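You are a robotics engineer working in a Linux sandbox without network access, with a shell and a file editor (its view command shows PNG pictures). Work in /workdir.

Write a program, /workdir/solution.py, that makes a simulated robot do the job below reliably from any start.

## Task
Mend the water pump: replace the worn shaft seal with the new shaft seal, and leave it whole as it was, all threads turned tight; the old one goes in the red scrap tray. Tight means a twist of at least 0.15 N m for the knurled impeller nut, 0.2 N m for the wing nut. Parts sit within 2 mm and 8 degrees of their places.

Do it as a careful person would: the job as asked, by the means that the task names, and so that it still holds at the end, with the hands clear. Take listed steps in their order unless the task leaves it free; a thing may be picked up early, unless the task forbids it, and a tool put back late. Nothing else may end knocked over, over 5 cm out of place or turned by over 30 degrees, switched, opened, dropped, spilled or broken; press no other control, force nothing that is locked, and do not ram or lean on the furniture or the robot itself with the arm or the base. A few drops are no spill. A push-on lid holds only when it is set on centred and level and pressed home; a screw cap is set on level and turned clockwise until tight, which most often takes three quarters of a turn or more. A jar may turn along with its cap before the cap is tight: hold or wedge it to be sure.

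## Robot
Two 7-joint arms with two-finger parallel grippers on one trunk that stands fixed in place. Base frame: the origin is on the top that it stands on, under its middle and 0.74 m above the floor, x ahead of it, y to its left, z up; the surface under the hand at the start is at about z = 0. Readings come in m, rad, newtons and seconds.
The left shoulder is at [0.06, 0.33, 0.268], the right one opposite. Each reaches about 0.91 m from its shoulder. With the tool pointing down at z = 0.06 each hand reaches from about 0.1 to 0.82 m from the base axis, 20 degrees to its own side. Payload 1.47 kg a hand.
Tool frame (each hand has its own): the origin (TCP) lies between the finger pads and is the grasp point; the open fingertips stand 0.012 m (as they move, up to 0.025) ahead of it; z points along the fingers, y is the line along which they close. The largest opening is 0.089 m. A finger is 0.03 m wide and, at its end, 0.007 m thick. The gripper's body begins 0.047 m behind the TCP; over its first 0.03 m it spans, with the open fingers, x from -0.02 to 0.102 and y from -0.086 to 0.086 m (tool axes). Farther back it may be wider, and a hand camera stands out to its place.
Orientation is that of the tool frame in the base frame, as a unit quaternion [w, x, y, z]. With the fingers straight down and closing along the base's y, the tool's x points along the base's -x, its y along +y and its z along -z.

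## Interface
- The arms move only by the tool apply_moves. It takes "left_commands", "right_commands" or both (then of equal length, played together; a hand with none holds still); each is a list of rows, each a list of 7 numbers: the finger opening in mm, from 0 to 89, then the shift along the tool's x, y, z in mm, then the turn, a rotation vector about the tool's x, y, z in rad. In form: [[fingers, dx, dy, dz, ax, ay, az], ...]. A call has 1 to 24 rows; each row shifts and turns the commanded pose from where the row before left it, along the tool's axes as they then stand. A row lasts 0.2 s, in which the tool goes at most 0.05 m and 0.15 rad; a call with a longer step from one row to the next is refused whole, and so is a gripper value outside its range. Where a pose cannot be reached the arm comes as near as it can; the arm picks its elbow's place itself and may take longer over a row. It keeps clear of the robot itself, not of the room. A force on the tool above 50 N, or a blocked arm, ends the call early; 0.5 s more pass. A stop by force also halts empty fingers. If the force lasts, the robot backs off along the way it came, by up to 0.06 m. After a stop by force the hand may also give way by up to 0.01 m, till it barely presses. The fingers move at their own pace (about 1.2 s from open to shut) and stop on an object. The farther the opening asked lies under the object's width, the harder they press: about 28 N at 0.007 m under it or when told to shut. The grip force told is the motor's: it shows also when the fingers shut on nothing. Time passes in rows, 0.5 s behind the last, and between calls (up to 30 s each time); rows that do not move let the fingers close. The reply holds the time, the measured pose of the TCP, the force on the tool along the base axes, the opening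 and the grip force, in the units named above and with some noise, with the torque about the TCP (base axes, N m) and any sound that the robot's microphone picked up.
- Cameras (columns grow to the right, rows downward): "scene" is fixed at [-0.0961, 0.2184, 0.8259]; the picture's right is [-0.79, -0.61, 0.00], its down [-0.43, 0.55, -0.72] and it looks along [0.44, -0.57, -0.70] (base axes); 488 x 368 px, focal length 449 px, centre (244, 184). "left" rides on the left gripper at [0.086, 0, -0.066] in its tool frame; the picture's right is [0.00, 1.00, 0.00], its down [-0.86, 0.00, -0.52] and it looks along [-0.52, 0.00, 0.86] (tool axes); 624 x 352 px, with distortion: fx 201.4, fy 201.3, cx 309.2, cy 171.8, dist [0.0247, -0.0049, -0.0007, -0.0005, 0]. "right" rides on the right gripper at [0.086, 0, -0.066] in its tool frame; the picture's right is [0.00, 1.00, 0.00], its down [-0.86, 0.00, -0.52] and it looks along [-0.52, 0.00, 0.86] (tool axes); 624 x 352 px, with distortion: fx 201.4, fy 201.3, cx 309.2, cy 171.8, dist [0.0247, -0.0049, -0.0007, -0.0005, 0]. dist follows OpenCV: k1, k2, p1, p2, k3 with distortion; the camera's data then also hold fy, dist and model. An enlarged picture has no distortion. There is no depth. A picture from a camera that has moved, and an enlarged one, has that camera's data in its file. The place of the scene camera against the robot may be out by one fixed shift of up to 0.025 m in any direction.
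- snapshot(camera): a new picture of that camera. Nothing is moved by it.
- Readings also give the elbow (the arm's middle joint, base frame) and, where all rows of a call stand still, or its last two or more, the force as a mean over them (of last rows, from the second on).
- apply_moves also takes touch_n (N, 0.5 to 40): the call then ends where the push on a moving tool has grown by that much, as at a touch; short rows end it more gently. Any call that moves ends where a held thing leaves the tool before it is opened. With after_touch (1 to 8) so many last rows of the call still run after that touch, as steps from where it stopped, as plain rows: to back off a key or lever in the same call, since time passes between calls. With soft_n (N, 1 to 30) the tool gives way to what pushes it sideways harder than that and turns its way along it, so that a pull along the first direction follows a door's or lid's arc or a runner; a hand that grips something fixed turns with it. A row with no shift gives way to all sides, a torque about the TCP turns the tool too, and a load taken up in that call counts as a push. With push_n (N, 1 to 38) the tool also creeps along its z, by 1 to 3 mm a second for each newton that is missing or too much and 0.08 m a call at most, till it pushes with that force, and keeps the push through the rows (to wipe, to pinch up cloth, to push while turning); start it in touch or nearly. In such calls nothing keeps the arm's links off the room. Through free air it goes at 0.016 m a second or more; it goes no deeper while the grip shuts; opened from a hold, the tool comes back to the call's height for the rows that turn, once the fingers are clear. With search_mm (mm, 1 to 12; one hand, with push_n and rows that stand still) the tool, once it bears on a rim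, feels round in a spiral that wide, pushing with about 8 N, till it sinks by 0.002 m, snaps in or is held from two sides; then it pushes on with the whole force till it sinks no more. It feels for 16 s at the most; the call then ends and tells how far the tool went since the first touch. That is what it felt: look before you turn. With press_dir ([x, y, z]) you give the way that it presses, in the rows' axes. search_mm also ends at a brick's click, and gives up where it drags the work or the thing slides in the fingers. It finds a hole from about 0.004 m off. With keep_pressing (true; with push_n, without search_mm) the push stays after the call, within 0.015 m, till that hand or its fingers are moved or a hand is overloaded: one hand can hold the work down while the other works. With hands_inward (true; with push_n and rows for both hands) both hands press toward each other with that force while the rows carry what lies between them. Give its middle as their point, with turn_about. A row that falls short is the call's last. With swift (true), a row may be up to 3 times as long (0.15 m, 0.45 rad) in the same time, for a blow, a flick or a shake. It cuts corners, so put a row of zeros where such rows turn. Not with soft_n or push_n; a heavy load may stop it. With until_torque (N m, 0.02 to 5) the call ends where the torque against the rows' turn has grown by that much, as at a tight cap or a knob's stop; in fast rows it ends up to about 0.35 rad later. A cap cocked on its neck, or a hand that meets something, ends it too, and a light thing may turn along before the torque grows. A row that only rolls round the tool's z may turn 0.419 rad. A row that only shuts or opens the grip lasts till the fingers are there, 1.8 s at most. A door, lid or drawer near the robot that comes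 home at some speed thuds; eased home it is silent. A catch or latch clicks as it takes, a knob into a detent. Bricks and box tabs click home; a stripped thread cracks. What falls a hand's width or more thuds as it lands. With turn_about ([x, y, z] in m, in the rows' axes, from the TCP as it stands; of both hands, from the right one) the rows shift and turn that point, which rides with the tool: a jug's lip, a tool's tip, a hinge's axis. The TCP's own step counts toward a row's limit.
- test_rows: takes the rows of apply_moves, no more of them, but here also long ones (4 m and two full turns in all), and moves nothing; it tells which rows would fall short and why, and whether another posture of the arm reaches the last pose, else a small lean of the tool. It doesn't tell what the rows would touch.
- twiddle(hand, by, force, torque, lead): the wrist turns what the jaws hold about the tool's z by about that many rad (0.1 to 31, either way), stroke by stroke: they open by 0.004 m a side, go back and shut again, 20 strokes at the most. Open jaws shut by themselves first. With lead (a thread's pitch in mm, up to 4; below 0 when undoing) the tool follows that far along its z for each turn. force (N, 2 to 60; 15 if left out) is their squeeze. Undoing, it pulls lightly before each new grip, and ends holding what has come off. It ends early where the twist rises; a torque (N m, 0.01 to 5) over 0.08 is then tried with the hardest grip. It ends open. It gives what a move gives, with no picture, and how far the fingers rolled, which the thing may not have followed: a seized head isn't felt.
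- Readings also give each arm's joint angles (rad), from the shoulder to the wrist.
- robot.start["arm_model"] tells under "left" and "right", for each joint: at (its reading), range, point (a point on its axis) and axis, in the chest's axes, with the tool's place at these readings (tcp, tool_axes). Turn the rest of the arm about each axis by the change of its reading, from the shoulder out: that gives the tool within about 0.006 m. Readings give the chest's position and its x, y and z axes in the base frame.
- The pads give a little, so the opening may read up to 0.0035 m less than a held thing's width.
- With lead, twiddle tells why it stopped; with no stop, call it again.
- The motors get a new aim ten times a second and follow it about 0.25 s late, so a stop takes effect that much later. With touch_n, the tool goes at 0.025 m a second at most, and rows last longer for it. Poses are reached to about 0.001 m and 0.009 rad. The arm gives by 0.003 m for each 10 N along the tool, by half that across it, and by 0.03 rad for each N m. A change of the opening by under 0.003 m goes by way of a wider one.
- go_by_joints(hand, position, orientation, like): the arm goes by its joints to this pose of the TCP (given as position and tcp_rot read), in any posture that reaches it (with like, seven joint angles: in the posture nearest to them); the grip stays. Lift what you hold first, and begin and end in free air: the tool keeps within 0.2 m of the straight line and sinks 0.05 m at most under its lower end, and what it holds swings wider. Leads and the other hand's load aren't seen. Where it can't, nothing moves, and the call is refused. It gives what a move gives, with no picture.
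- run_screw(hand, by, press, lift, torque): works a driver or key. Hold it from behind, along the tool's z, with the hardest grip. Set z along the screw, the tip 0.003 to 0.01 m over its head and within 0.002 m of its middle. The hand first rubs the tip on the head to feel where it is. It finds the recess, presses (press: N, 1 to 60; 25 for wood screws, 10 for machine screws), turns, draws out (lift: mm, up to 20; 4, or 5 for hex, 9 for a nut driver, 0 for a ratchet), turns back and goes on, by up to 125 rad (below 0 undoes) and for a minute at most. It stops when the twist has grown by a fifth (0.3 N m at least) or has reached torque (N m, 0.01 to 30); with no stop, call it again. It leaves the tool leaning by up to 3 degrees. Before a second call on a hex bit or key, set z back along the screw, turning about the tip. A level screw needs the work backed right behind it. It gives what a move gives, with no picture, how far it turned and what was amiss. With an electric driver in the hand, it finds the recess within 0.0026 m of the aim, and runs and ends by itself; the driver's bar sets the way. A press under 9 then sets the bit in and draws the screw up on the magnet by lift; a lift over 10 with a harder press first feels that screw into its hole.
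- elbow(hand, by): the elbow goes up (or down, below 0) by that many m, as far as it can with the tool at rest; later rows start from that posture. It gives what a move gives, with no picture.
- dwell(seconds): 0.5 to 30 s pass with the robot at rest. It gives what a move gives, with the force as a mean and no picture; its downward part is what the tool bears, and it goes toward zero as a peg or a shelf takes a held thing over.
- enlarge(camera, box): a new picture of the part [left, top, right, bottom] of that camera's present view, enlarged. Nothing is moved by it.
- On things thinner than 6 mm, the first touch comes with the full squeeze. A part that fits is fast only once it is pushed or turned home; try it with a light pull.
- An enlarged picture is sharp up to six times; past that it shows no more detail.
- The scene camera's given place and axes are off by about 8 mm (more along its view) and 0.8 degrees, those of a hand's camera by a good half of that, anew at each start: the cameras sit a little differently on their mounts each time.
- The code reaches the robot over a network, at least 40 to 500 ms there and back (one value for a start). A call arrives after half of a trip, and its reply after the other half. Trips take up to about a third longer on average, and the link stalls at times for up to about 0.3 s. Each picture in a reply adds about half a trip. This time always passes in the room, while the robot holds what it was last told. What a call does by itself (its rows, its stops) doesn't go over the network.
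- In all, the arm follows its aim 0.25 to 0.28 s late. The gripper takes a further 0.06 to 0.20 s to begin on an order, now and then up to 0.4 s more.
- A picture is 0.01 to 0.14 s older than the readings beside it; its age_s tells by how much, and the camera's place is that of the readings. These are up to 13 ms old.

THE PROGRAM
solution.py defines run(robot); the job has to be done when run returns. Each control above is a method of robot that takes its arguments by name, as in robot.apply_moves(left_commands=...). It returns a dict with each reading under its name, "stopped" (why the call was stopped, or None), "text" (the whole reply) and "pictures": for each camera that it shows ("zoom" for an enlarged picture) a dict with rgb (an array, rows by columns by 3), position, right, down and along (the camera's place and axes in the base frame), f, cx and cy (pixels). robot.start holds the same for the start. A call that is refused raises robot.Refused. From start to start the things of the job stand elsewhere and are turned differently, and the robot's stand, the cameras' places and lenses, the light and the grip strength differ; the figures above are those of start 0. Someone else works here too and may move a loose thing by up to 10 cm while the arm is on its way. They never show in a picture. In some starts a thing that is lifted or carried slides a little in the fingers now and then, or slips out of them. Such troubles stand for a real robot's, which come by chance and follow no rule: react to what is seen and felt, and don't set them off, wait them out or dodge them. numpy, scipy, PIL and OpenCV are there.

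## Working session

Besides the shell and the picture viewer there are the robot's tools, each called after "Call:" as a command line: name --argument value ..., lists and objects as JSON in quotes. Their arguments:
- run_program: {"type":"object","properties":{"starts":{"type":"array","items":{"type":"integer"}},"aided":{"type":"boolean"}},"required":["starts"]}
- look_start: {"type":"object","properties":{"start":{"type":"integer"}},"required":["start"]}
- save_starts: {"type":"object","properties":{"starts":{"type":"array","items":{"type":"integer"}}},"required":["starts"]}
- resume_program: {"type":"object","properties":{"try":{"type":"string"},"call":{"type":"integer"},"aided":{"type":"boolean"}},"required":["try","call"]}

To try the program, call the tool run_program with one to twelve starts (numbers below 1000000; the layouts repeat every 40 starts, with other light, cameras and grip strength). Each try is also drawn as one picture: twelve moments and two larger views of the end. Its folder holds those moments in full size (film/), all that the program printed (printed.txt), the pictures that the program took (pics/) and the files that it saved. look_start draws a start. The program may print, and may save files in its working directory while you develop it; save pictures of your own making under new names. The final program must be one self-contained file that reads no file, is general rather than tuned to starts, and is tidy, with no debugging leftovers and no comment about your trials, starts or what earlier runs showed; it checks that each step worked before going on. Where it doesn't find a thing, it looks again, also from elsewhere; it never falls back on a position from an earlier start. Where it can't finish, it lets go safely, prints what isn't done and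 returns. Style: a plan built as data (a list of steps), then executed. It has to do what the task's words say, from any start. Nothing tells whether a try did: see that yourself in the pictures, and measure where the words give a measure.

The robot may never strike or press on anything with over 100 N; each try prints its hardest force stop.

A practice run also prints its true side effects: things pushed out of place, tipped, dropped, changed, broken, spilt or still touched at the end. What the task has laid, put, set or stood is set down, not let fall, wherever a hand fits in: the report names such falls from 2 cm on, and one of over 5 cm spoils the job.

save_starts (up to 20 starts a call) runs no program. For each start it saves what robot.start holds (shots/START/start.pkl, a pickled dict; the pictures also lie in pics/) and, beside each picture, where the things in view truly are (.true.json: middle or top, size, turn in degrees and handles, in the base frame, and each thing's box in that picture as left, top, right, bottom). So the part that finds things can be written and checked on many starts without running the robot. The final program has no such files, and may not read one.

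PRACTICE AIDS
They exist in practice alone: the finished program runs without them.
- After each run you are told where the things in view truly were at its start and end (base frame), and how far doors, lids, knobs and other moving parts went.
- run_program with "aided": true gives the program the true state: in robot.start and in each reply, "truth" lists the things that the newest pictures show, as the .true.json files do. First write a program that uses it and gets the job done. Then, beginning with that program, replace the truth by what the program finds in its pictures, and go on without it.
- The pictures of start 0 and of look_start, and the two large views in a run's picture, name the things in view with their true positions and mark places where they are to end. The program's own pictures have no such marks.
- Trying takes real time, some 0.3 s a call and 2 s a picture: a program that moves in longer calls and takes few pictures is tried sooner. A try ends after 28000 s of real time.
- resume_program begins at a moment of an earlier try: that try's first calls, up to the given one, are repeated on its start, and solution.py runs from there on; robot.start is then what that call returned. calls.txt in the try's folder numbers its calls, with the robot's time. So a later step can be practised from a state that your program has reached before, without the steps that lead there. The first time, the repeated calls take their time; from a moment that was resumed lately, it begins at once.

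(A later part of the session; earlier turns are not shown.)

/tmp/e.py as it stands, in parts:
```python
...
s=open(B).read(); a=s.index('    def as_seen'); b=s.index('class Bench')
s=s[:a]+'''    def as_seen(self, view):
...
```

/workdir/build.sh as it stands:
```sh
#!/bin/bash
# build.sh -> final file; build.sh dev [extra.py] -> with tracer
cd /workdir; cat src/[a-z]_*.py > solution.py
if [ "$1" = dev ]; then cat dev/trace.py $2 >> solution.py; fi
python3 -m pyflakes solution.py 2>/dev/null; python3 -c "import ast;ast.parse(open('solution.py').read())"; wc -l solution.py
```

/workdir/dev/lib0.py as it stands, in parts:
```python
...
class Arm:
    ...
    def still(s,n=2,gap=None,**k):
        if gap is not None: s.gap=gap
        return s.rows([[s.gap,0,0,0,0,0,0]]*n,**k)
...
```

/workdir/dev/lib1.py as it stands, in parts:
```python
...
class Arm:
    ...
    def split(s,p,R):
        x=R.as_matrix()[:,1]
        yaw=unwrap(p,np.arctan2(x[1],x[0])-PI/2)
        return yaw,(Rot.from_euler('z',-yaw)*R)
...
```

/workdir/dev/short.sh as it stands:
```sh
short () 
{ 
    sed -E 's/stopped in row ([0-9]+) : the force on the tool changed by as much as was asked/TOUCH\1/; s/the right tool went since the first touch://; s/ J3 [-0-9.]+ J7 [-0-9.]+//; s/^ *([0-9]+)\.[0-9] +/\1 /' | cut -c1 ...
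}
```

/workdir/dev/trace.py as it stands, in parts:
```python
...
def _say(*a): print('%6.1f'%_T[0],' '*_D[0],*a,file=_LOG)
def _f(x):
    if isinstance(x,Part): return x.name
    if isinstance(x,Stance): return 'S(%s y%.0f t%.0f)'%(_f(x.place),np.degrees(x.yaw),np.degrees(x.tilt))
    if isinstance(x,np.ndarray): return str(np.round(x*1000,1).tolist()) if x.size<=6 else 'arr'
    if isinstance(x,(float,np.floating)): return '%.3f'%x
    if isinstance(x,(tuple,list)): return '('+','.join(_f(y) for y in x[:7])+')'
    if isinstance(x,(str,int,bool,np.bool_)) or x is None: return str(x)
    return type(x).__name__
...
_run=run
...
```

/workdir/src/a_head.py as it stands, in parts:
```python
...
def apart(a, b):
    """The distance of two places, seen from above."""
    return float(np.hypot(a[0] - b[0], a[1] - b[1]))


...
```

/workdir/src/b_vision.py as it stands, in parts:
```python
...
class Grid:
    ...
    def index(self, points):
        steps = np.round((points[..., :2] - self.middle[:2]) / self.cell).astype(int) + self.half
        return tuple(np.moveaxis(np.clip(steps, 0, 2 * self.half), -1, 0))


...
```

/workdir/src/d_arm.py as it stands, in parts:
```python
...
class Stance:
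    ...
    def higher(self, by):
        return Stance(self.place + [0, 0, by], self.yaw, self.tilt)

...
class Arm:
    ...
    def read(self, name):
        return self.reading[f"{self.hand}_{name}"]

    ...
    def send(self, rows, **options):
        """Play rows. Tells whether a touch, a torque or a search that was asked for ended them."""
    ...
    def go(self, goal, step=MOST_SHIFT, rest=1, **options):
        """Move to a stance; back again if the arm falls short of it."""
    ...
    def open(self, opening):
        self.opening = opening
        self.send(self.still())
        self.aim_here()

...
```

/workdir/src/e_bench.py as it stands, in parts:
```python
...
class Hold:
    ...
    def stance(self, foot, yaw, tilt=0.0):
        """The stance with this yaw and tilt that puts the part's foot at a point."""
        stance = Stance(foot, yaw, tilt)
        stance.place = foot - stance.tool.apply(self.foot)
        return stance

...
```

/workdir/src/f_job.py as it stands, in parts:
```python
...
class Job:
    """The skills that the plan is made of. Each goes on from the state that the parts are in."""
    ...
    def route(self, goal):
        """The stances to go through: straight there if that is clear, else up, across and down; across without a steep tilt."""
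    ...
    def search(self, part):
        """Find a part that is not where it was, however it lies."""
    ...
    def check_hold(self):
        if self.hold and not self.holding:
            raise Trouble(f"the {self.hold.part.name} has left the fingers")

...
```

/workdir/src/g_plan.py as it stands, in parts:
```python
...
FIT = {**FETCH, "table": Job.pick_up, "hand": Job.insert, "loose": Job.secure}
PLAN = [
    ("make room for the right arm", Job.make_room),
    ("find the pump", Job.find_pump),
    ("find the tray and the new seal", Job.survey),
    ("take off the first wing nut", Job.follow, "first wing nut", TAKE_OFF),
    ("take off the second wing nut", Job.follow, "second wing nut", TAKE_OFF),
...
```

```bash
cd /workdir && cat dev/drops2.py; cat > dev/slips.py <<'E'
import re,glob,sys
for f in sorted(glob.glob('runs/%s_start*/log.txt'%sys.argv[1])):
    L=open(f).read().split('\n'); last=0
    for i,l in enumerate(L):
        m=re.search(r'> close_on (.*) S',l)
        if m: name=m[1]; t0=float(l.split()[0])
        if '> lift ' in l: tl=float(l.split()[0])
        if 'TROUBLE' in l and ('left the' in l):
            p=[x for x in L[i-4:i] if ' p [' in x][-1]; p=re.search(r' p (\[.*?\])',p)[1]
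            nxt=[x for x in L[i:i+200] if '< search' in x]; 
            j=L.index(nxt[0]) if nxt else i
            tr=[re.search(r'TRUE (\[.*?\]) foot \S+ yaw \S+ tilt (\S+)',x) for x in L[i:j+1]]; tr=[t for t in tr if t]
            print(f[5:-8],name,'t %.0f after lift %.0f'%(float(l.split()[0]),float(l.split()[0])-tl),'at',p,'->',(tr[-1][1],tr[-1][2]) if tr else None,nxt[0].split()[3] if nxt else '')
E
python3 dev/slips.py '02[46]' | grep -v 024_start32
```

```text
def dev_run(robot):
    rng=np.random.default_rng(int(abs(robot.start['right_position'][0]*1e4+robot.start['right_position'][2]*1e6)))
    done=set(); sd=Job.set_down
    def set_down(self,stance,state):
        p=self.hold.part; arm=self.arm
        if p.name not in done and p.radius<.02 and state=='table' and self.hold.square:
            done.add(p.name)
            for tilt in ((-1.0,-.9,.55) if p.flat else (-1.1,)):
                opts=[(Stance(at(stance.place,.035+rng.uniform(0,.01)),arm.facing(stance.place,t),tilt),rng.random()*3) for t in TWISTS]
                s=self.best_stance(opts,self.hold.points(p.opening))
                if s: break
            if s:
                self.travel(s); _say('INJECT',p.name,_f(s)); self.chosen=[]
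                arm.send([[p.width+12,0,0,0,0,0,0]]*2); arm.opening=p.width+12
                arm.go(arm.stance.higher(.05)); arm.opening=0; arm.send(arm.still()); self.check_hold()
        return sd(self,stance,state)
    Job.set_down=set_down
    ins=Job.insert
    def insert(self,p):
        if p.name=='new seal' and p.name not in done and self.hold.square: return self.park(p)
        return ins(self,p)
    FIT['hand']=insert
    lay=Job.lay_in_tray
    SCRAP['hand']=lambda self,p: self.park(p) if p.name not in done else lay(self,p)
    _run(robot)
024_start11 impeller t 479 after lift 5 at [287.2, 184.9, 202.1] -> ('[318.0, 232.0, 8.0]', '0') table
024_start12 cover t 795 after lift 70 at [171.9, 90.5, 64.7] -> ('[175.0, 91.0, 20.0]', '0') table
024_start37 first wing nut t 151 after lift -864 at [203.0, -7.0, 160.3] -> None 
024_start37 first wing nut t 182 after lift -833 at [195.1, -7.5, 160.3] -> None 
024_start37 first wing nut t 212 after lift -803 at [186.2, -7.1, 159.8] -> None 
024_start61 first wing nut t 148 after lift 5 at [318.4, 16.4, 166.1] -> ('[291.0, -12.0, 10.0]', '0') table
024_start61 knurled nut t 640 after lift 6 at [239.6, -38.5, 200.4] -> ('[225.0, -31.0, 6.0]', '0') table
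026_start1 first wing nut t 783 after lift 3 at [246.3, 58.5, 75.3] -> ('[247.0, 57.0, 10.0]', '0') table
026_start18 second wing nut t 262 after lift 6 at [198.2, 0.5, 129.2] -> ('[281.0, 25.0, 10.0]', '0') fallen
026_start18 second wing nut t 322 after lift 5 at [125.1, 2.0, 65.3] -> ('[103.0, -54.0, 6.0]', '115') fallen
026_start18 second wing nut t 649 after lift 5 at [163.3, -24.2, 120.9] -> ('[180.0, -21.0, 10.0]', '0') table
026_start20 knurled nut t 413 after lift 4 at [296.3, -177.3, 164.0] -> ('[303.0, -232.0, 11.0]', '90') fallen
026_start7 cover t 870 after lift 3 at [196.1, 163.1, 81.4] -> ('[196.0, 163.0, 20.0]', '0') table
```

```bash
cd /workdir && cat > dev/drops3.py <<'E'

def dev_run(robot):
    rng=np.random.default_rng(int(abs(robot.start['right_position'][0]*1e4+robot.start['right_position'][2]*1e6))+SALT)
    names=list(_NAMES); keys=[(n,ph) for n in names for ph in ('off','on') if (n,ph) not in (('new seal','off'),('worn seal','on'))]
    w=np.array([WEIGHT.get(n,1.0) for n,_ in keys]); todo={keys[k] for k in rng.choice(len(keys),COUNT,replace=False,p=w/w.sum())}
    _say('TODO',todo); phase=['off']; tr=Job.travel; fo=Job.follow
    def travel(self,goal):
        h,arm=self.hold,self.arm
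        if h and h.square and h.part.state=='hand' and (h.part.name,phase[0]) in todo:
            corners=[arm.stance,*self.route(goal)]
            way=[s for a,b in zip(corners,corners[1:]) for s in arm.way(a,b,0.025)]
            near=[k for k,s in enumerate(way) if apart(s.place,self.bench.pump)<0.085]
            if near:
                k=int(rng.choice(near)); todo.remove((h.part.name,phase[0]))
                rows=arm.rows(way[:k+1]); more=arm.rows(way[k+1:k+3],(way[k].place,way[k].tool))+arm.still(2)
                if len(rows)>12: arm.send(rows[:-8]); rows=rows[-8:]
                _say('INJECT',h.part.name,phase[0],_f(way[k].place-self.bench.pump))
                arm.send(rows+[[h.part.width+12,*r[1:]] for r in more]); arm.opening=h.part.width+12
                arm.go(arm.stance.higher(.04)); arm.opening=0; arm.send(arm.still()); self.check_hold()
        return tr(self,goal)
    Job.travel=travel
    def follow(self,name,skills):
        phase[0]='on' if skills is FIT else 'off'; return fo(self,name,skills)
    PLAN[:]=[(w_,follow if f is fo else f,*a) for w_,f,*a in PLAN]
    _run(robot)
SALT,COUNT,WEIGHT=0,4,{'cover':1.6,'impeller':1.4,'first wing nut':.6,'second wing nut':.6,'new seal':1.5,'worn seal':1.5}
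E
./build.sh dev dev/drops3.py
```

```text
1813 solution.py
```

Call:
run_program --starts '[30,33,35,39,0,4,6,13,15,17,22,27]' --aided true

```text
start 30: the program ran to its end; ended at 913 s after 428 calls; force stops 0; side effects: pm worn was dropped, not set down; picture: runs/027_start30/film.png
truly, at the start (base frame, m): new shaft seal middle [0.269, -0.162, 0.006], turned -43.0 degrees; pump cover middle [0.203, -0.07, 0.116], turned -90.0 degrees; knurled impeller nut middle [0.203, -0.07, 0.11], turned -90.0 degrees; wing nut middle [0.203, -0.008, 0.12], turned -90.0 degrees; wing nut middle [0.203, -0.132, 0.12], turned -90.0 degrees; red scrap tray top [0.278, -0.27, 0.004], turned -90.0 degrees; leaflet middle [0.472, -0.069, 0.133], turned -91.0 degrees; water pump body middle [0.208, -0.07, 0.06], turned -90.0 degrees; scrap tray middle [0.278, -0.27, 0.016], turned -90.0 degrees; creased slot liner middle [0.287, -0.492, 0.039], turned -90.0 degrees; creased slot liner middle [0.241, -0.492, 0.039], turned -90.0 degrees; creased slot liner middle [0.195, -0.492, 0.039], turned -90.0 degrees; creased slot liner middle [0.287, -0.548, 0.039], turned -90.0 degrees; creased slot liner middle [0.241, -0.548, 0.039], turned -90.0 degrees; seal card middle [0.163, -0.24, 0.002], turned -90.0 degrees; creased slot liner middle [0.195, -0.548, 0.039], turned -90.0 degrees
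truly, at the end (base frame, m): new shaft seal middle [0.269, -0.162, 0.006], turned -43.0 degrees; wing nut middle [0.257, 0.056, 0.01], turned -157.0 degrees; red scrap tray top [0.278, -0.27, 0.004], turned -90.0 degrees; scrap tray middle [0.278, -0.27, 0.016], turned -90.0 degrees; creased slot liner middle [0.287, -0.492, 0.039], turned -90.0 degrees; creased slot liner middle [0.241, -0.492, 0.039], turned -90.0 degrees; creased slot liner middle [0.195, -0.492, 0.039], turned -90.0 degrees; creased slot liner middle [0.287, -0.548, 0.039], turned -90.0 degrees; seal card middle [0.163, -0.24, 0.002], turned -90.0 degrees; creased slot liner middle [0.241, -0.548, 0.039], turned -90.0 degrees; leaflet middle [0.472, -0.069, 0.133], turned -91.0 degrees; creased slot liner middle [0.149, -0.492, 0.039], turned -90.0 degrees; liner rack middle [0.218, -0.52, 0.015], turned -90.0 degrees; creased slot liner middle [0.195, -0.548, 0.039], turned -90.0 degrees; water pump body middle [0.208, -0.07, 0.06], turned -90.0 degrees; creased slot liner middle [0.149, -0.548, 0.039], turned -90.0 degrees
Trouble: the impeller has left the fingers.
Trouble: the worn seal has left the fingers.
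Trouble: there is no room to take the worn seal.
Trouble: there is no room to take the worn seal.
Trouble: there is no room to take the worn seal.
Trouble: there is no room to take the worn seal.
Trouble: there is no room to take the worn seal.
Not done: put the worn seal in the red tray; fit the new seal; fit the impeller; screw the knurled nut on tight; fit the cover; screw the first wing nut on tight; screw the second wing nut on tight; take the hand clear.

start 33: the program ran to its end; ended at 1492 s after 567 calls; force stops 0; side effects: none; picture: runs/027_start33/film.png
truly, at the start (base frame, m): new shaft seal middle [0.19, 0.068, 0.006], turned 33.0 degrees; pump cover middle [0.203, -0.07, 0.116], turned -90.0 degrees; knurled impeller nut middle [0.203, -0.07, 0.11], turned -90.0 degrees; wing nut middle [0.203, -0.008, 0.12], turned -90.0 degrees; wing nut middle [0.203, -0.132, 0.12], turned -90.0 degrees; red scrap tray top [0.252, -0.208, 0.004], turned -180.0 degrees; leaflet middle [0.51, -0.157, 0.133], turned -78.0 degrees; scrap tray middle [0.252, -0.208, 0.016], turned -180.0 degrees; water pump body middle [0.208, -0.07, 0.06], turned -90.0 degrees; seal card middle [0.163, -0.24, 0.002], turned -90.0 degrees; creased slot liner middle [0.287, -0.492, 0.039], turned -90.0 degrees; creased slot liner middle [0.241, -0.492, 0.039], turned -90.0 degrees; creased slot liner middle [0.195, -0.492, 0.039], turned -90.0 degrees
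truly, at the end (base frame, m): new shaft seal middle [0.191, 0.069, 0.006], turned 33.0 degrees; brass impeller middle [0.203, -0.07, 0.096], turned -90.0 degrees; pump cover middle [0.335, 0.14, 0.028], turned 139.0 degrees; knurled impeller nut middle [0.203, -0.07, 0.11], turned -90.0 degrees; wing nut middle [0.192, 0.029, 0.01], turned -102.0 degrees; wing nut middle [0.145, 0.133, 0.01], turned -111.0 degrees; red scrap tray top [0.252, -0.208, 0.004], turned -180.0 degrees; scrap tray middle [0.252, -0.208, 0.016], turned -180.0 degrees; creased slot liner middle [0.287, -0.492, 0.039], turned -90.0 degrees; leaflet middle [0.51, -0.157, 0.133], turned -78.0 degrees; creased slot liner middle [0.241, -0.492, 0.039], turned -90.0 degrees; creased slot liner middle [0.195, -0.492, 0.039], turned -90.0 degrees; seal card middle [0.163, -0.24, 0.002], turned -90.0 degrees; creased slot liner middle [0.287, -0.548, 0.039], turned -90.0 degrees; creased slot liner middle [0.241, -0.548, 0.039], turned -90.0 degrees; creased slot liner middle [0.149, -0.492, 0.039], turned -90.0 degrees
Trouble: the first wing nut has left the fingers.
Trouble: the cover has left the fingers.
Trouble: there is no room to take the cover.
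Trouble: there is no room to take the cover.
Trouble: there is no room to take the cover.
Trouble: there is no room to take the cover.
Trouble: there is no room to take the cover.
Not done: take off the cover; take off the knurled nut; take off the impeller; put the worn seal in the red tray; fit the new seal; fit the impeller; screw the knurled nut on tight; fit the cover; screw the first wing nut on tight; screw the second wing nut on tight; take the hand clear.

start 35: the program ran to its end; ended at 1562 s after 552 calls; force stops 0; side effects: none; picture: runs/027_start35/film.png
truly, at the start (base frame, m): new shaft seal middle [0.194, -0.374, 0.006], turned 2.0 degrees; pump cover middle [0.253, -0.12, 0.116], turned -90.0 degrees; wing nut middle [0.253, -0.058, 0.12], turned -90.0 degrees; wing nut middle [0.253, -0.182, 0.12], turned -90.0 degrees; red scrap tray top [0.307, -0.266, 0.004], turned -1.0 degrees; leaflet middle [0.54, -0.172, 0.133], turned -77.0 degrees; creased slot liner middle [0.337, -0.542, 0.039], turned -90.0 degrees; creased slot liner middle [0.291, -0.542, 0.039], turned -90.0 degrees; creased slot liner middle [0.337, -0.598, 0.039], turned -90.0 degrees; creased slot liner middle [0.291, -0.598, 0.039], turned -90.0 degrees; creased slot liner middle [0.245, -0.542, 0.039], turned -90.0 degrees; creased slot liner middle [0.245, -0.598, 0.039], turned -90.0 degrees; liner rack middle [0.268, -0.57, 0.015], turned -90.0 degrees; water pump body middle [0.258, -0.12, 0.06], turned -90.0 degrees; large bare stator middle [0.368, -0.755, 0.033], turned -90.0 degrees; leaflet middle [0.612, -0.755, 0.133], turned -90.0 degrees
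truly, at the end (base frame, m): new shaft seal middle [0.194, -0.374, 0.006], turned 2.0 degrees; brass impeller middle [0.253, -0.12, 0.096], turned -90.0 degrees; pump cover middle [0.255, -0.058, 0.101], turned -105.0 degrees; knurled impeller nut middle [0.253, -0.12, 0.11], turned -90.0 degrees; wing nut middle [0.301, 0.044, 0.01], turned -163.0 degrees; wing nut middle [0.347, 0.111, 0.01], turned 17.0 degrees; red scrap tray top [0.307, -0.266, 0.004], turned -1.0 degrees; water pump body middle [0.257, -0.12, 0.06], turned -90.0 degrees; scrap tray middle [0.307, -0.266, 0.016], turned -1.0 degrees; leaflet middle [0.54, -0.172, 0.133], turned -77.0 degrees; seal card middle [0.213, -0.29, 0.002], turned -90.0 degrees; creased slot liner middle [0.337, -0.542, 0.039], turned -90.0 degrees; creased slot liner middle [0.291, -0.542, 0.039], turned -90.0 degrees; ventilator frame middle [0.293, 0.52, 0.033], turned -90.0 degrees; creased slot liner middle [0.245, -0.542, 0.039], turned -90.0 degrees; three-eared end shield middle [0.347, 0.335, 0.014], turned -90.0 degrees
Trouble: the cover has left the fingers.
Trouble: the cover is not to be seen.
Trouble: the cover is not to be seen.
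Trouble: the cover is not to be seen.
Trouble: the cover is not to be seen.
Trouble: the cover is not to be seen.
Not done: take off the cover; take off the knurled nut; take off the impeller; put the worn seal in the red tray; fit the new seal; fit the impeller; screw the knurled nut on tight; fit the cover; screw the first wing nut on tight; screw the second wing nut on tight; take the hand clear.

start 39: the program ran to its end; ended at 1347 s after 529 calls; force stops 0; side effects: none; picture: runs/027_start39/film.png
truly, at the start (base frame, m): new shaft seal middle [0.096, -0.124, 0.006], turned -167.0 degrees; pump cover middle [0.203, -0.07, 0.116], turned -90.0 degrees; knurled impeller nut middle [0.203, -0.07, 0.11], turned -90.0 degrees; wing nut middle [0.203, -0.008, 0.12], turned -90.0 degrees; wing nut middle [0.203, -0.132, 0.12], turned -90.0 degrees; red scrap tray top [0.257, -0.275, 0.004], turned 144.0 degrees; leaflet middle [0.455, -0.154, 0.133], turned -94.0 degrees; water pump body middle [0.208, -0.07, 0.06], turned -90.0 degrees; creased slot liner middle [0.287, -0.492, 0.039], turned -90.0 degrees; creased slot liner middle [0.287, -0.548, 0.039], turned -90.0 degrees; scrap tray middle [0.257, -0.275, 0.016], turned 144.0 degrees; creased slot liner middle [0.241, -0.492, 0.039], turned -90.0 degrees; creased slot liner middle [0.241, -0.548, 0.039], turned -90.0 degrees; seal card middle [0.162, -0.24, 0.002], turned -90.0 degrees; liner rack middle [0.218, -0.52, 0.015], turned -90.0 degrees
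truly, at the end (base frame, m): new shaft seal middle [0.096, -0.124, 0.006], turned -167.0 degrees; pump cover middle [0.203, -0.07, 0.116], turned -90.0 degrees; knurled impeller nut middle [0.203, -0.07, 0.11], turned -90.0 degrees; wing nut middle [0.251, 0.057, 0.01], turned -171.0 degrees; wing nut middle [0.264, -0.209, 0.006], turned 153.0 degrees; red scrap tray top [0.257, -0.275, 0.004], turned 144.0 degrees; creased slot liner middle [0.287, -0.492, 0.039], turned -90.0 degrees; creased slot liner middle [0.241, -0.492, 0.039], turned -90.0 degrees; creased slot liner middle [0.287, -0.548, 0.039], turned -90.0 degrees; creased slot liner middle [0.195, -0.492, 0.039], turned -90.0 degrees; creased slot liner middle [0.241, -0.548, 0.039], turned -90.0 degrees; scrap tray middle [0.257, -0.275, 0.016], turned 144.0 degrees; creased slot liner middle [0.195, -0.548, 0.039], turned -90.0 degrees; liner rack middle [0.218, -0.52, 0.015], turned -90.0 degrees; creased slot liner middle [0.149, -0.492, 0.039], turned -90.0 degrees; leaflet middle [0.455, -0.154, 0.133], turned -94.0 degrees
Trouble: the second wing nut has left the fingers.
Trouble: a pose is out of reach.
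Trouble: there is no room to take the second wing nut.
Trouble: there is no room to take the second wing nut.
Trouble: there is no room to take the second wing nut.
Trouble: there is no room to take the second wing nut.
Not done: take off the second wing nut; take off the cover; take off the knurled nut; take off the impeller; put the worn seal in the red tray; fit the new seal; fit the impeller; screw the knurled nut on tight; fit the cover; screw the first wing nut on tight; screw the second wing nut on tight; take the hand clear.

start 0: the program ran to its end; ended at 1394 s after 553 calls; force stops 0; side effects: none; picture: runs/027_start0/film.png
truly, at the start (base frame, m): new shaft seal middle [0.199, -0.372, 0.006], turned 88.0 degrees; brass impeller middle [0.253, -0.12, 0.096], turned -90.0 degrees; pump cover middle [0.253, -0.12, 0.116], turned -90.0 degrees; knurled impeller nut middle [0.253, -0.12, 0.11], turned -90.0 degrees; wing nut middle [0.253, -0.058, 0.12], turned -90.0 degrees; wing nut middle [0.253, -0.182, 0.12], turned -90.0 degrees; red scrap tray top [0.328, -0.32, 0.004], turned -90.0 degrees; leaflet middle [0.552, -0.036, 0.133], turned -78.0 degrees; water pump body middle [0.258, -0.12, 0.06], turned -90.0 degrees; creased slot liner middle [0.337, -0.542, 0.039], turned -90.0 degrees; creased slot liner middle [0.291, -0.542, 0.039], turned -90.0 degrees; creased slot liner middle [0.337, -0.598, 0.039], turned -90.0 degrees; creased slot liner middle [0.245, -0.542, 0.039], turned -90.0 degrees; creased slot liner middle [0.291, -0.598, 0.039], turned -90.0 degrees; scrap tray middle [0.328, -0.32, 0.016], turned -90.0 degrees; creased slot liner middle [0.245, -0.598, 0.039], turned -90.0 degrees
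truly, at the end (base frame, m): new shaft seal middle [0.199, -0.372, 0.006], turned 88.0 degrees; brass impeller middle [0.253, -0.12, 0.096], turned -90.0 degrees; pump cover middle [0.164, 0.07, 0.028], turned 89.0 degrees; knurled impeller nut middle [0.253, -0.12, 0.11], turned -90.0 degrees; wing nut middle [0.264, -0.037, 0.01], turned -24.0 degrees; wing nut middle [0.303, 0.042, 0.01], turned 46.0 degrees; red scrap tray top [0.328, -0.32, 0.004], turned -90.0 degrees; water pump body middle [0.258, -0.12, 0.06], turned -90.0 degrees; ventilator frame middle [0.293, 0.52, 0.033], turned -90.0 degrees; leaflet middle [0.552, -0.036, 0.133], turned -78.0 degrees; small wound stator middle [0.233, 0.365, 0.019], turned -90.0 degrees; scrap tray middle [0.328, -0.32, 0.016], turned -90.0 degrees; seal card middle [0.213, -0.29, 0.002], turned -90.0 degrees; three-eared end shield middle [0.347, 0.335, 0.014], turned -90.0 degrees
Trouble: the first wing nut has left the fingers.
Trouble: the cover has left the fingers.
Trouble: the cover is not to be seen.
Trouble: the cover is not to be seen.
Trouble: there is no room to take the cover.
Trouble: the cover is not to be seen.
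Trouble: there is no room to take the cover.
Not done: take off the cover; take off the knurled nut; take off the impeller; put the worn seal in the red tray; fit the new seal; fit the impeller; screw the knurled nut on tight; fit the cover; screw the first wing nut on tight; screw the second wing nut on tight; take the hand clear.

start 4: the program ran to its end; ended at 662 s after 353 calls; force stops 0; side effects: pm worn was dropped, not set down; picture: runs/027_start4/film.png
truly, at the start (base frame, m): new shaft seal middle [0.205, -0.165, 0.006], turned 145.0 degrees; pump cover middle [0.203, -0.07, 0.116], turned -90.0 degrees; knurled impeller nut middle [0.203, -0.07, 0.11], turned -90.0 degrees; wing nut middle [0.203, -0.008, 0.12], turned -90.0 degrees; wing nut middle [0.203, -0.132, 0.12], turned -90.0 degrees; red scrap tray top [0.265, -0.259, 0.004], turned -103.0 degrees; leaflet middle [0.51, -0.16, 0.133], turned -97.0 degrees; creased slot liner middle [0.287, -0.492, 0.039], turned -90.0 degrees; creased slot liner middle [0.287, -0.548, 0.039], turned -90.0 degrees; creased slot liner middle [0.241, -0.492, 0.039], turned -90.0 degrees; water pump body middle [0.208, -0.07, 0.06], turned -90.0 degrees; leaflet middle [0.562, -0.705, 0.133], turned -90.0 degrees; liner rack middle [0.218, -0.52, 0.015], turned -90.0 degrees; scrap tray middle [0.265, -0.259, 0.016], turned -103.0 degrees
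truly, at the end (base frame, m): new shaft seal middle [0.204, -0.165, 0.006], turned 145.0 degrees; brass impeller middle [0.333, 0.154, 0.008], turned 0.0 degrees; pump cover middle [0.176, 0.154, 0.02], turned -14.0 degrees; knurled impeller nut middle [0.42, -0.015, 0.006], turned -17.0 degrees; wing nut middle [0.321, 0.054, 0.01], turned -164.0 degrees; wing nut middle [0.268, 0.055, 0.01], turned 159.0 degrees; worn shaft seal middle [0.221, -0.165, 0.014], turned -80.0 degrees; red scrap tray top [0.265, -0.259, 0.004], turned -103.0 degrees; water pump body middle [0.207, -0.07, 0.06], turned -90.0 degrees; seal card middle [0.163, -0.24, 0.002], turned -90.0 degrees; scrap tray middle [0.265, -0.259, 0.016], turned -103.0 degrees; leaflet middle [0.51, -0.16, 0.133], turned -97.0 degrees; creased slot liner middle [0.195, -0.492, 0.039], turned -90.0 degrees; creased slot liner middle [0.241, -0.492, 0.039], turned -90.0 degrees; creased slot liner middle [0.149, -0.492, 0.039], turned -90.0 degrees; three-eared end shield middle [0.297, 0.385, 0.014], turned -90.0 degrees
Trouble: the knurled nut has left the fingers.
Trouble: there is no room to take the knurled nut.
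Trouble: the impeller has left the fingers.
Trouble: the worn seal has left the fingers.
Trouble: there is no room to take the worn seal.
Trouble: there is no room to take the worn seal.
Trouble: there is no room to take the worn seal.
Trouble: there is no room to take the worn seal.
Trouble: there is no room to take the worn seal.
Not done: put the worn seal in the red tray; fit the new seal; fit the impeller; screw the knurled nut on tight; fit the cover; screw the first wing nut on tight; screw the second wing nut on tight; take the hand clear.

start 6: the program ran to its end; ended at 1344 s after 528 calls; force stops 0; side effects: none; picture: runs/027_start6/film.png
truly, at the start (base frame, m): new shaft seal middle [0.159, -0.563, 0.006], turned -175.0 degrees; brass impeller middle [0.253, -0.32, 0.096], turned -90.0 degrees; pump cover middle [0.253, -0.32, 0.116], turned -90.0 degrees; knurled impeller nut middle [0.253, -0.32, 0.11], turned -90.0 degrees; wing nut middle [0.253, -0.258, 0.12], turned -90.0 degrees; wing nut middle [0.253, -0.382, 0.12], turned -90.0 degrees; red scrap tray top [0.328, -0.52, 0.004], turned -90.0 degrees; water pump body middle [0.258, -0.32, 0.06], turned -90.0 degrees; leaflet middle [0.561, -0.236, 0.133], turned -101.0 degrees; scrap tray middle [0.328, -0.52, 0.016], turned -90.0 degrees; seal card middle [0.213, -0.49, 0.002], turned -90.0 degrees; three-eared end shield middle [0.347, 0.135, 0.014], turned -90.0 degrees; fuse cover middle [0.238, 0.075, 0.015], turned -90.0 degrees
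truly, at the end (base frame, m): new shaft seal middle [0.159, -0.563, 0.006], turned -175.0 degrees; brass impeller middle [0.253, -0.32, 0.096], turned -90.0 degrees; pump cover middle [0.401, -0.17, 0.02], turned 16.0 degrees; knurled impeller nut middle [0.253, -0.32, 0.11], turned -90.0 degrees; wing nut middle [0.181, -0.137, 0.01], turned 18.0 degrees; wing nut middle [0.254, -0.175, 0.01], turned 12.0 degrees; red scrap tray top [0.328, -0.52, 0.004], turned -90.0 degrees; leaflet middle [0.562, -0.236, 0.133], turned -101.0 degrees; water pump body middle [0.257, -0.32, 0.06], turned -90.0 degrees; scrap tray middle [0.328, -0.52, 0.016], turned -90.0 degrees; ventilator frame middle [0.293, 0.32, 0.033], turned -90.0 degrees
Trouble: the cover has left the fingers.
Trouble: there is no room to take the cover.
Trouble: there is no room to take the cover.
Trouble: there is no room to take the cover.
Trouble: there is no room to take the cover.
Trouble: there is no room to take the cover.
Not done: take off the cover; take off the knurled nut; take off the impeller; put the worn seal in the red tray; fit the new seal; fit the impeller; screw the knurled nut on tight; fit the cover; screw the first wing nut on tight; screw the second wing nut on tight; take the hand clear.

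start 13: the program ran to its end; ended at 1135 s after 704 calls; force stops 0; side effects: none; picture: runs/027_start13/film.png
truly, at the start (base frame, m): new shaft seal middle [0.158, -0.249, 0.006], turned 39.0 degrees; brass impeller middle [0.253, -0.12, 0.096], turned -90.0 degrees; pump cover middle [0.253, -0.12, 0.116], turned -90.0 degrees; knurled impeller nut middle [0.253, -0.12, 0.11], turned -90.0 degrees; wing nut middle [0.253, -0.058, 0.12], turned -90.0 degrees; wing nut middle [0.253, -0.182, 0.12], turned -90.0 degrees; red scrap tray top [0.226, -0.382, 0.004], turned -13.0 degrees; creased slot liner middle [0.337, -0.542, 0.039], turned -90.0 degrees; creased slot liner middle [0.291, -0.542, 0.039], turned -90.0 degrees; creased slot liner middle [0.245, -0.542, 0.039], turned -90.0 degrees; water pump body middle [0.258, -0.12, 0.06], turned -90.0 degrees; creased slot liner middle [0.199, -0.542, 0.039], turned -90.0 degrees; creased slot liner middle [0.337, -0.598, 0.039], turned -90.0 degrees; creased slot liner middle [0.291, -0.598, 0.039], turned -90.0 degrees; creased slot liner middle [0.245, -0.598, 0.039], turned -90.0 degrees; scrap tray middle [0.226, -0.382, 0.016], turned -13.0 degrees
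truly, at the end (base frame, m): new shaft seal middle [0.158, -0.249, 0.006], turned 39.0 degrees; brass impeller middle [0.253, -0.12, 0.096], turned -90.0 degrees; pump cover middle [0.253, -0.12, 0.116], turned -90.0 degrees; knurled impeller nut middle [0.253, -0.12, 0.11], turned -90.0 degrees; wing nut middle [0.326, -0.276, 0.01], turned 151.0 degrees; wing nut middle [0.276, -0.135, 0.12], turned -9.0 degrees; red scrap tray top [0.226, -0.382, 0.004], turned -13.0 degrees; water pump body middle [0.257, -0.12, 0.06], turned -90.0 degrees; seal card middle [0.213, -0.29, 0.002], turned -90.0 degrees; scrap tray middle [0.226, -0.382, 0.016], turned -13.0 degrees; leaflet middle [0.542, -0.203, 0.133], turned -81.0 degrees; creased slot liner middle [0.245, -0.542, 0.039], turned -90.0 degrees; creased slot liner middle [0.291, -0.542, 0.039], turned -90.0 degrees; creased slot liner middle [0.199, -0.542, 0.039], turned -90.0 degrees; creased slot liner middle [0.337, -0.542, 0.039], turned -90.0 degrees; ventilator frame middle [0.293, 0.52, 0.033], turned -90.0 degrees
Trouble: the second wing nut has left the fingers.
Trouble: the second wing nut does not get to its place.
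Trouble: the second wing nut does not get to its place.
Trouble: the second wing nut does not get to its place.
Trouble: the second wing nut does not get to its place.
Trouble: the second wing nut does not get to its place.
Not done: take off the second wing nut; take off the cover; take off the knurled nut; take off the impeller; put the worn seal in the red tray; fit the new seal; fit the impeller; screw the knurled nut on tight; fit the cover; screw the first wing nut on tight; screw the second wing nut on tight; take the hand clear.

start 15: the program ran to its end; ended at 2304 s after 862 calls; force stops 0; side effects: none; picture: runs/027_start15/film.png
truly, at the start (base frame, m): new shaft seal middle [0.17, -0.315, 0.006], turned 81.0 degrees; brass impeller middle [0.253, -0.12, 0.096], turned -90.0 degrees; pump cover middle [0.253, -0.12, 0.116], turned -90.0 degrees; knurled impeller nut middle [0.253, -0.12, 0.11], turned -90.0 degrees; wing nut middle [0.253, -0.058, 0.12], turned -90.0 degrees; wing nut middle [0.253, -0.182, 0.12], turned -90.0 degrees; red scrap tray top [0.328, -0.32, 0.004], turned -90.0 degrees; creased slot liner middle [0.337, -0.542, 0.039], turned -90.0 degrees; creased slot liner middle [0.291, -0.542, 0.039], turned -90.0 degrees; creased slot liner middle [0.245, -0.542, 0.039], turned -90.0 degrees; creased slot liner middle [0.337, -0.598, 0.039], turned -90.0 degrees; creased slot liner middle [0.291, -0.598, 0.039], turned -90.0 degrees; creased slot liner middle [0.199, -0.542, 0.039], turned -90.0 degrees; scrap tray middle [0.328, -0.32, 0.016], turned -90.0 degrees; creased slot liner middle [0.245, -0.598, 0.039], turned -90.0 degrees; water pump body middle [0.258, -0.12, 0.06], turned -90.0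 degrees
truly, at the end (base frame, m): new shaft seal middle [0.253, -0.12, 0.082], turned 81.0 degrees; brass impeller middle [0.253, -0.12, 0.096], turned -89.0 degrees; pump cover middle [0.068, -0.142, 0.02], turned -68.0 degrees; knurled impeller nut middle [0.253, -0.12, 0.11], turned 102.0 degrees; wing nut middle [0.324, 0.036, 0.01], turned -166.0 degrees; wing nut middle [0.267, 0.025, 0.01], turned -77.0 degrees; worn shaft seal middle [0.332, -0.318, 0.01], turned 156.0 degrees; red scrap tray top [0.328, -0.321, 0.004], turned -90.0 degrees; scrap tray middle [0.328, -0.321, 0.016], turned -90.0 degrees; seal card middle [0.214, -0.293, 0.002], turned -89.0 degrees; water pump body middle [0.258, -0.12, 0.06], turned -90.0 degrees; creased slot liner middle [0.291, -0.542, 0.039], turned -90.0 degrees; creased slot liner middle [0.245, -0.542, 0.039], turned -90.0 degrees; creased slot liner middle [0.337, -0.542, 0.039], turned -90.0 degrees; creased slot liner middle [0.199, -0.542, 0.039], turned -90.0 degrees; liner rack middle [0.268, -0.57, 0.015], turned -90.0 degrees
Trouble: the second wing nut has left the fingers.
Trouble: stopped in row 5 (right hand): the held thing left the tool; the commanded pose is now the measured one.
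Trouble: the worn seal has left the fingers.
Trouble: the cover has left the fingers.
Trouble: there is no room to take the cover.
Trouble: there is no room to take the cover.
Trouble: there is no room to take the cover.
Trouble: there is no room to take the cover.
Trouble: there is no room to take the cover.
Not done: fit the cover; screw the first wing nut on tight; screw the second wing nut on tight; take the hand clear.

start 17: the program ran to its end; ended at 1561 s after 683 calls; force stops 0; side effects: pm scrap was pushed out of place; picture: runs/027_start17/film.png
truly, at the start (base frame, m): new shaft seal middle [0.186, -0.076, 0.006], turned -122.0 degrees; pump cover middle [0.253, -0.17, 0.116], turned -90.0 degrees; knurled impeller nut middle [0.253, -0.17, 0.11], turned -90.0 degrees; wing nut middle [0.253, -0.108, 0.12], turned -90.0 degrees; wing nut middle [0.253, -0.232, 0.12], turned -90.0 degrees; red scrap tray top [0.299, -0.359, 0.004], turned 101.0 degrees; creased slot liner middle [0.337, -0.592, 0.039], turned -90.0 degrees; creased slot liner middle [0.291, -0.592, 0.039], turned -90.0 degrees; creased slot liner middle [0.337, -0.648, 0.039], turned -90.0 degrees; creased slot liner middle [0.245, -0.592, 0.039], turned -90.0 degrees; creased slot liner middle [0.291, -0.648, 0.039], turned -90.0 degrees; creased slot liner middle [0.245, -0.648, 0.039], turned -90.0 degrees; creased slot liner middle [0.199, -0.592, 0.039], turned -90.0 degrees; water pump body middle [0.258, -0.17, 0.06], turned -90.0 degrees; liner rack middle [0.268, -0.62, 0.015], turned -90.0 degrees; leaflet middle [0.539, -0.248, 0.133], turned -86.0 degrees
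truly, at the end (base frame, m): new shaft seal middle [0.186, -0.076, 0.006], turned -122.0 degrees; brass impeller middle [0.324, 0.165, 0.008], turned -28.0 degrees; pump cover middle [0.207, 0.061, 0.02], turned -21.0 degrees; knurled impeller nut middle [0.108, -0.108, 0.006], turned 25.0 degrees; wing nut middle [0.317, -0.028, 0.01], turned -170.0 degrees; wing nut middle [0.349, 0.068, 0.01], turned 33.0 degrees; worn shaft seal middle [0.265, -0.185, 0.089], turned -149.0 degrees; red scrap tray top [0.23, -0.025, 0.015], turned -99.0 degrees; water pump body middle [0.261, -0.162, 0.06], turned -83.0 degrees; scrap tray middle [0.232, -0.026, 0.027], turned -99.0 degrees; seal card middle [0.213, -0.34, 0.002], turned -90.0 degrees; leaflet middle [0.539, -0.248, 0.133], turned -86.0 degrees; ventilator frame middle [0.293, 0.47, 0.033], turned -90.0 degrees; small wound stator middle [0.233, 0.315, 0.019], turned -90.0 degrees
Trouble: the second wing nut has left the fingers.
Trouble: stopped in row 1 (right hand): the held thing left the tool; the commanded pose is now the measured one.
Trouble: the worn seal has left the fingers.
Trouble: there is no room to take the worn seal.
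Trouble: there is no room to take the worn seal.
Trouble: there is no room to take the worn seal.
Trouble: there is no room to take the worn seal.
Trouble: there is no room to take the worn seal.
Not done: put the worn seal in the red tray; fit the new seal; fit the impeller; screw the knurled nut on tight; fit the cover; screw the first wing nut on tight; screw the second wing nut on tight; take the hand clear.

start 22: the program ran to its end; ended at 1590 s after 619 calls; force stops 0; side effects: none; picture: runs/027_start22/film.png
truly, at the start (base frame, m): new shaft seal middle [0.197, -0.231, 0.006], turned 137.0 degrees; pump cover middle [0.203, -0.12, 0.116], turned -90.0 degrees; knurled impeller nut middle [0.203, -0.12, 0.11], turned -90.0 degrees; wing nut middle [0.203, -0.058, 0.12], turned -90.0 degrees; wing nut middle [0.203, -0.182, 0.12], turned -90.0 degrees; red scrap tray top [0.25, -0.326, 0.004], turned 87.0 degrees; leaflet middle [0.475, -0.174, 0.133], turned -93.0 degrees; creased slot liner middle [0.287, -0.542, 0.039], turned -90.0 degrees; creased slot liner middle [0.241, -0.542, 0.039], turned -90.0 degrees; water pump body middle [0.208, -0.12, 0.06], turned -90.0 degrees; creased slot liner middle [0.287, -0.598, 0.039], turned -90.0 degrees; creased slot liner middle [0.241, -0.598, 0.039], turned -90.0 degrees; creased slot liner middle [0.195, -0.542, 0.039], turned -90.0 degrees; creased slot liner middle [0.195, -0.598, 0.039], turned -90.0 degrees; liner rack middle [0.218, -0.57, 0.015], turned -90.0 degrees; scrap tray middle [0.25, -0.326, 0.016], turned 87.0 degrees
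truly, at the end (base frame, m): new shaft seal middle [0.197, -0.231, 0.006], turned 137.0 degrees; brass impeller middle [0.203, -0.12, 0.096], turned -90.0 degrees; pump cover middle [0.251, 0.035, 0.02], turned 86.0 degrees; knurled impeller nut middle [0.203, -0.12, 0.11], turned -90.0 degrees; wing nut middle [0.232, -0.041, 0.006], turned -159.0 degrees; red scrap tray top [0.25, -0.326, 0.004], turned 87.0 degrees; leaflet middle [0.475, -0.174, 0.133], turned -93.0 degrees; water pump body middle [0.208, -0.12, 0.06], turned -90.0 degrees; scrap tray middle [0.25, -0.326, 0.016], turned 87.0 degrees; seal card middle [0.163, -0.29, 0.002], turned -90.0 degrees; leaflet middle [0.576, 0.52, 0.133], turned -90.0 degrees; three-eared end shield middle [0.297, 0.335, 0.014], turned -90.0 degrees
Trouble: the first wing nut has left the fingers.
Trouble: there is no room to take the first wing nut.
Trouble: the cover has left the fingers.
Trouble: there is no room to take the cover.
Trouble: the fingers did not get the cover.
Trouble: there is no room to take the cover.
Trouble: there is no room to take the cover.
Trouble: there is no room to take the cover.
Not done: take off the cover; take off the knurled nut; take off the impeller; put the worn seal in the red tray; fit the new seal; fit the impeller; screw the knurled nut on tight; fit the cover; screw the first wing nut on tight; screw the second wing nut on tight; take the hand clear.

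start 27: the program ran to its end; ended at 2237 s after 1230 calls; force stops 0; side effects: pm worn was dropped, not set down; picture: runs/027_start27/film.png
truly, at the start (base frame, m): new shaft seal middle [0.231, 0.018, 0.006], turned -101.0 degrees; brass impeller middle [0.203, -0.07, 0.096], turned -90.0 degrees; pump cover middle [0.203, -0.07, 0.116], turned -90.0 degrees; knurled impeller nut middle [0.203, -0.07, 0.11], turned -90.0 degrees; wing nut middle [0.203, -0.008, 0.12], turned -90.0 degrees; wing nut middle [0.203, -0.132, 0.12], turned -90.0 degrees; red scrap tray top [0.27, -0.231, 0.004], turned 68.0 degrees; scrap tray middle [0.27, -0.231, 0.016], turned 68.0 degrees; creased slot liner middle [0.287, -0.492, 0.039], turned -90.0 degrees; leaflet middle [0.504, -0.007, 0.133], turned -104.0 degrees; creased slot liner middle [0.241, -0.492, 0.039], turned -90.0 degrees; seal card middle [0.163, -0.24, 0.002], turned -90.0 degrees; water pump body middle [0.208, -0.07, 0.06], turned -90.0 degrees; creased slot liner middle [0.195, -0.492, 0.039], turned -90.0 degrees; creased slot liner middle [0.287, -0.548, 0.039], turned -90.0 degrees; creased slot liner middle [0.241, -0.548, 0.039], turned -90.0 degrees
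truly, at the end (base frame, m): new shaft seal middle [0.231, 0.018, 0.006], turned -101.0 degrees; brass impeller middle [0.327, 0.235, 0.008], turned -78.0 degrees; pump cover middle [0.19, 0.156, 0.02], turned -15.0 degrees; knurled impeller nut middle [0.151, 0.06, 0.006], turned 150.0 degrees; wing nut middle [0.301, 0.054, 0.01], turned -162.0 degrees; wing nut middle [0.33, 0.131, 0.01], turned -160.0 degrees; worn shaft seal middle [0.234, -0.163, 0.006], turned -128.0 degrees; red scrap tray top [0.27, -0.232, 0.004], turned 69.0 degrees; water pump body middle [0.208, -0.07, 0.06], turned -90.0 degrees; scrap tray middle [0.27, -0.232, 0.016], turned 69.0 degrees; seal card middle [0.163, -0.24, 0.002], turned -90.0 degrees; leaflet middle [0.504, -0.007, 0.133], turned -104.0 degrees; creased slot liner middle [0.241, -0.492, 0.039], turned -90.0 degrees; creased slot liner middle [0.195, -0.492, 0.039], turned -90.0 degrees; creased slot liner middle [0.287, -0.492, 0.039], turned -90.0 degrees; creased slot liner middle [0.149, -0.492, 0.039], turned -90.0 degrees
Trouble: the knurled nut has left the fingers.
Trouble: the knurled nut does not get to its place.
Trouble: the knurled nut has left the fingers.
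Trouble: stopped in row 1 (right hand): the held thing left the tool; the commanded pose is now the measured one.
Trouble: the impeller has left the fingers.
Trouble: there is no room to take the impeller.
Trouble: there is no room to take the impeller.
Trouble: there is no room to take the impeller.
Trouble: there is no room to take the impeller.
Trouble: the worn seal has left the fingers.
Trouble: the worn seal does not get to its place.
Trouble: the worn seal does not get to its place.
Trouble: the worn seal does not get to its place.
Trouble: the worn seal does not get to its place.
Trouble: the worn seal does not get to its place.
Not done: put the worn seal in the red tray; fit the new seal; fit the impeller; screw the knurled nut on tight; fit the cover; screw the first wing nut on tight; screw the second wing nut on tight; take the hand clear.
```

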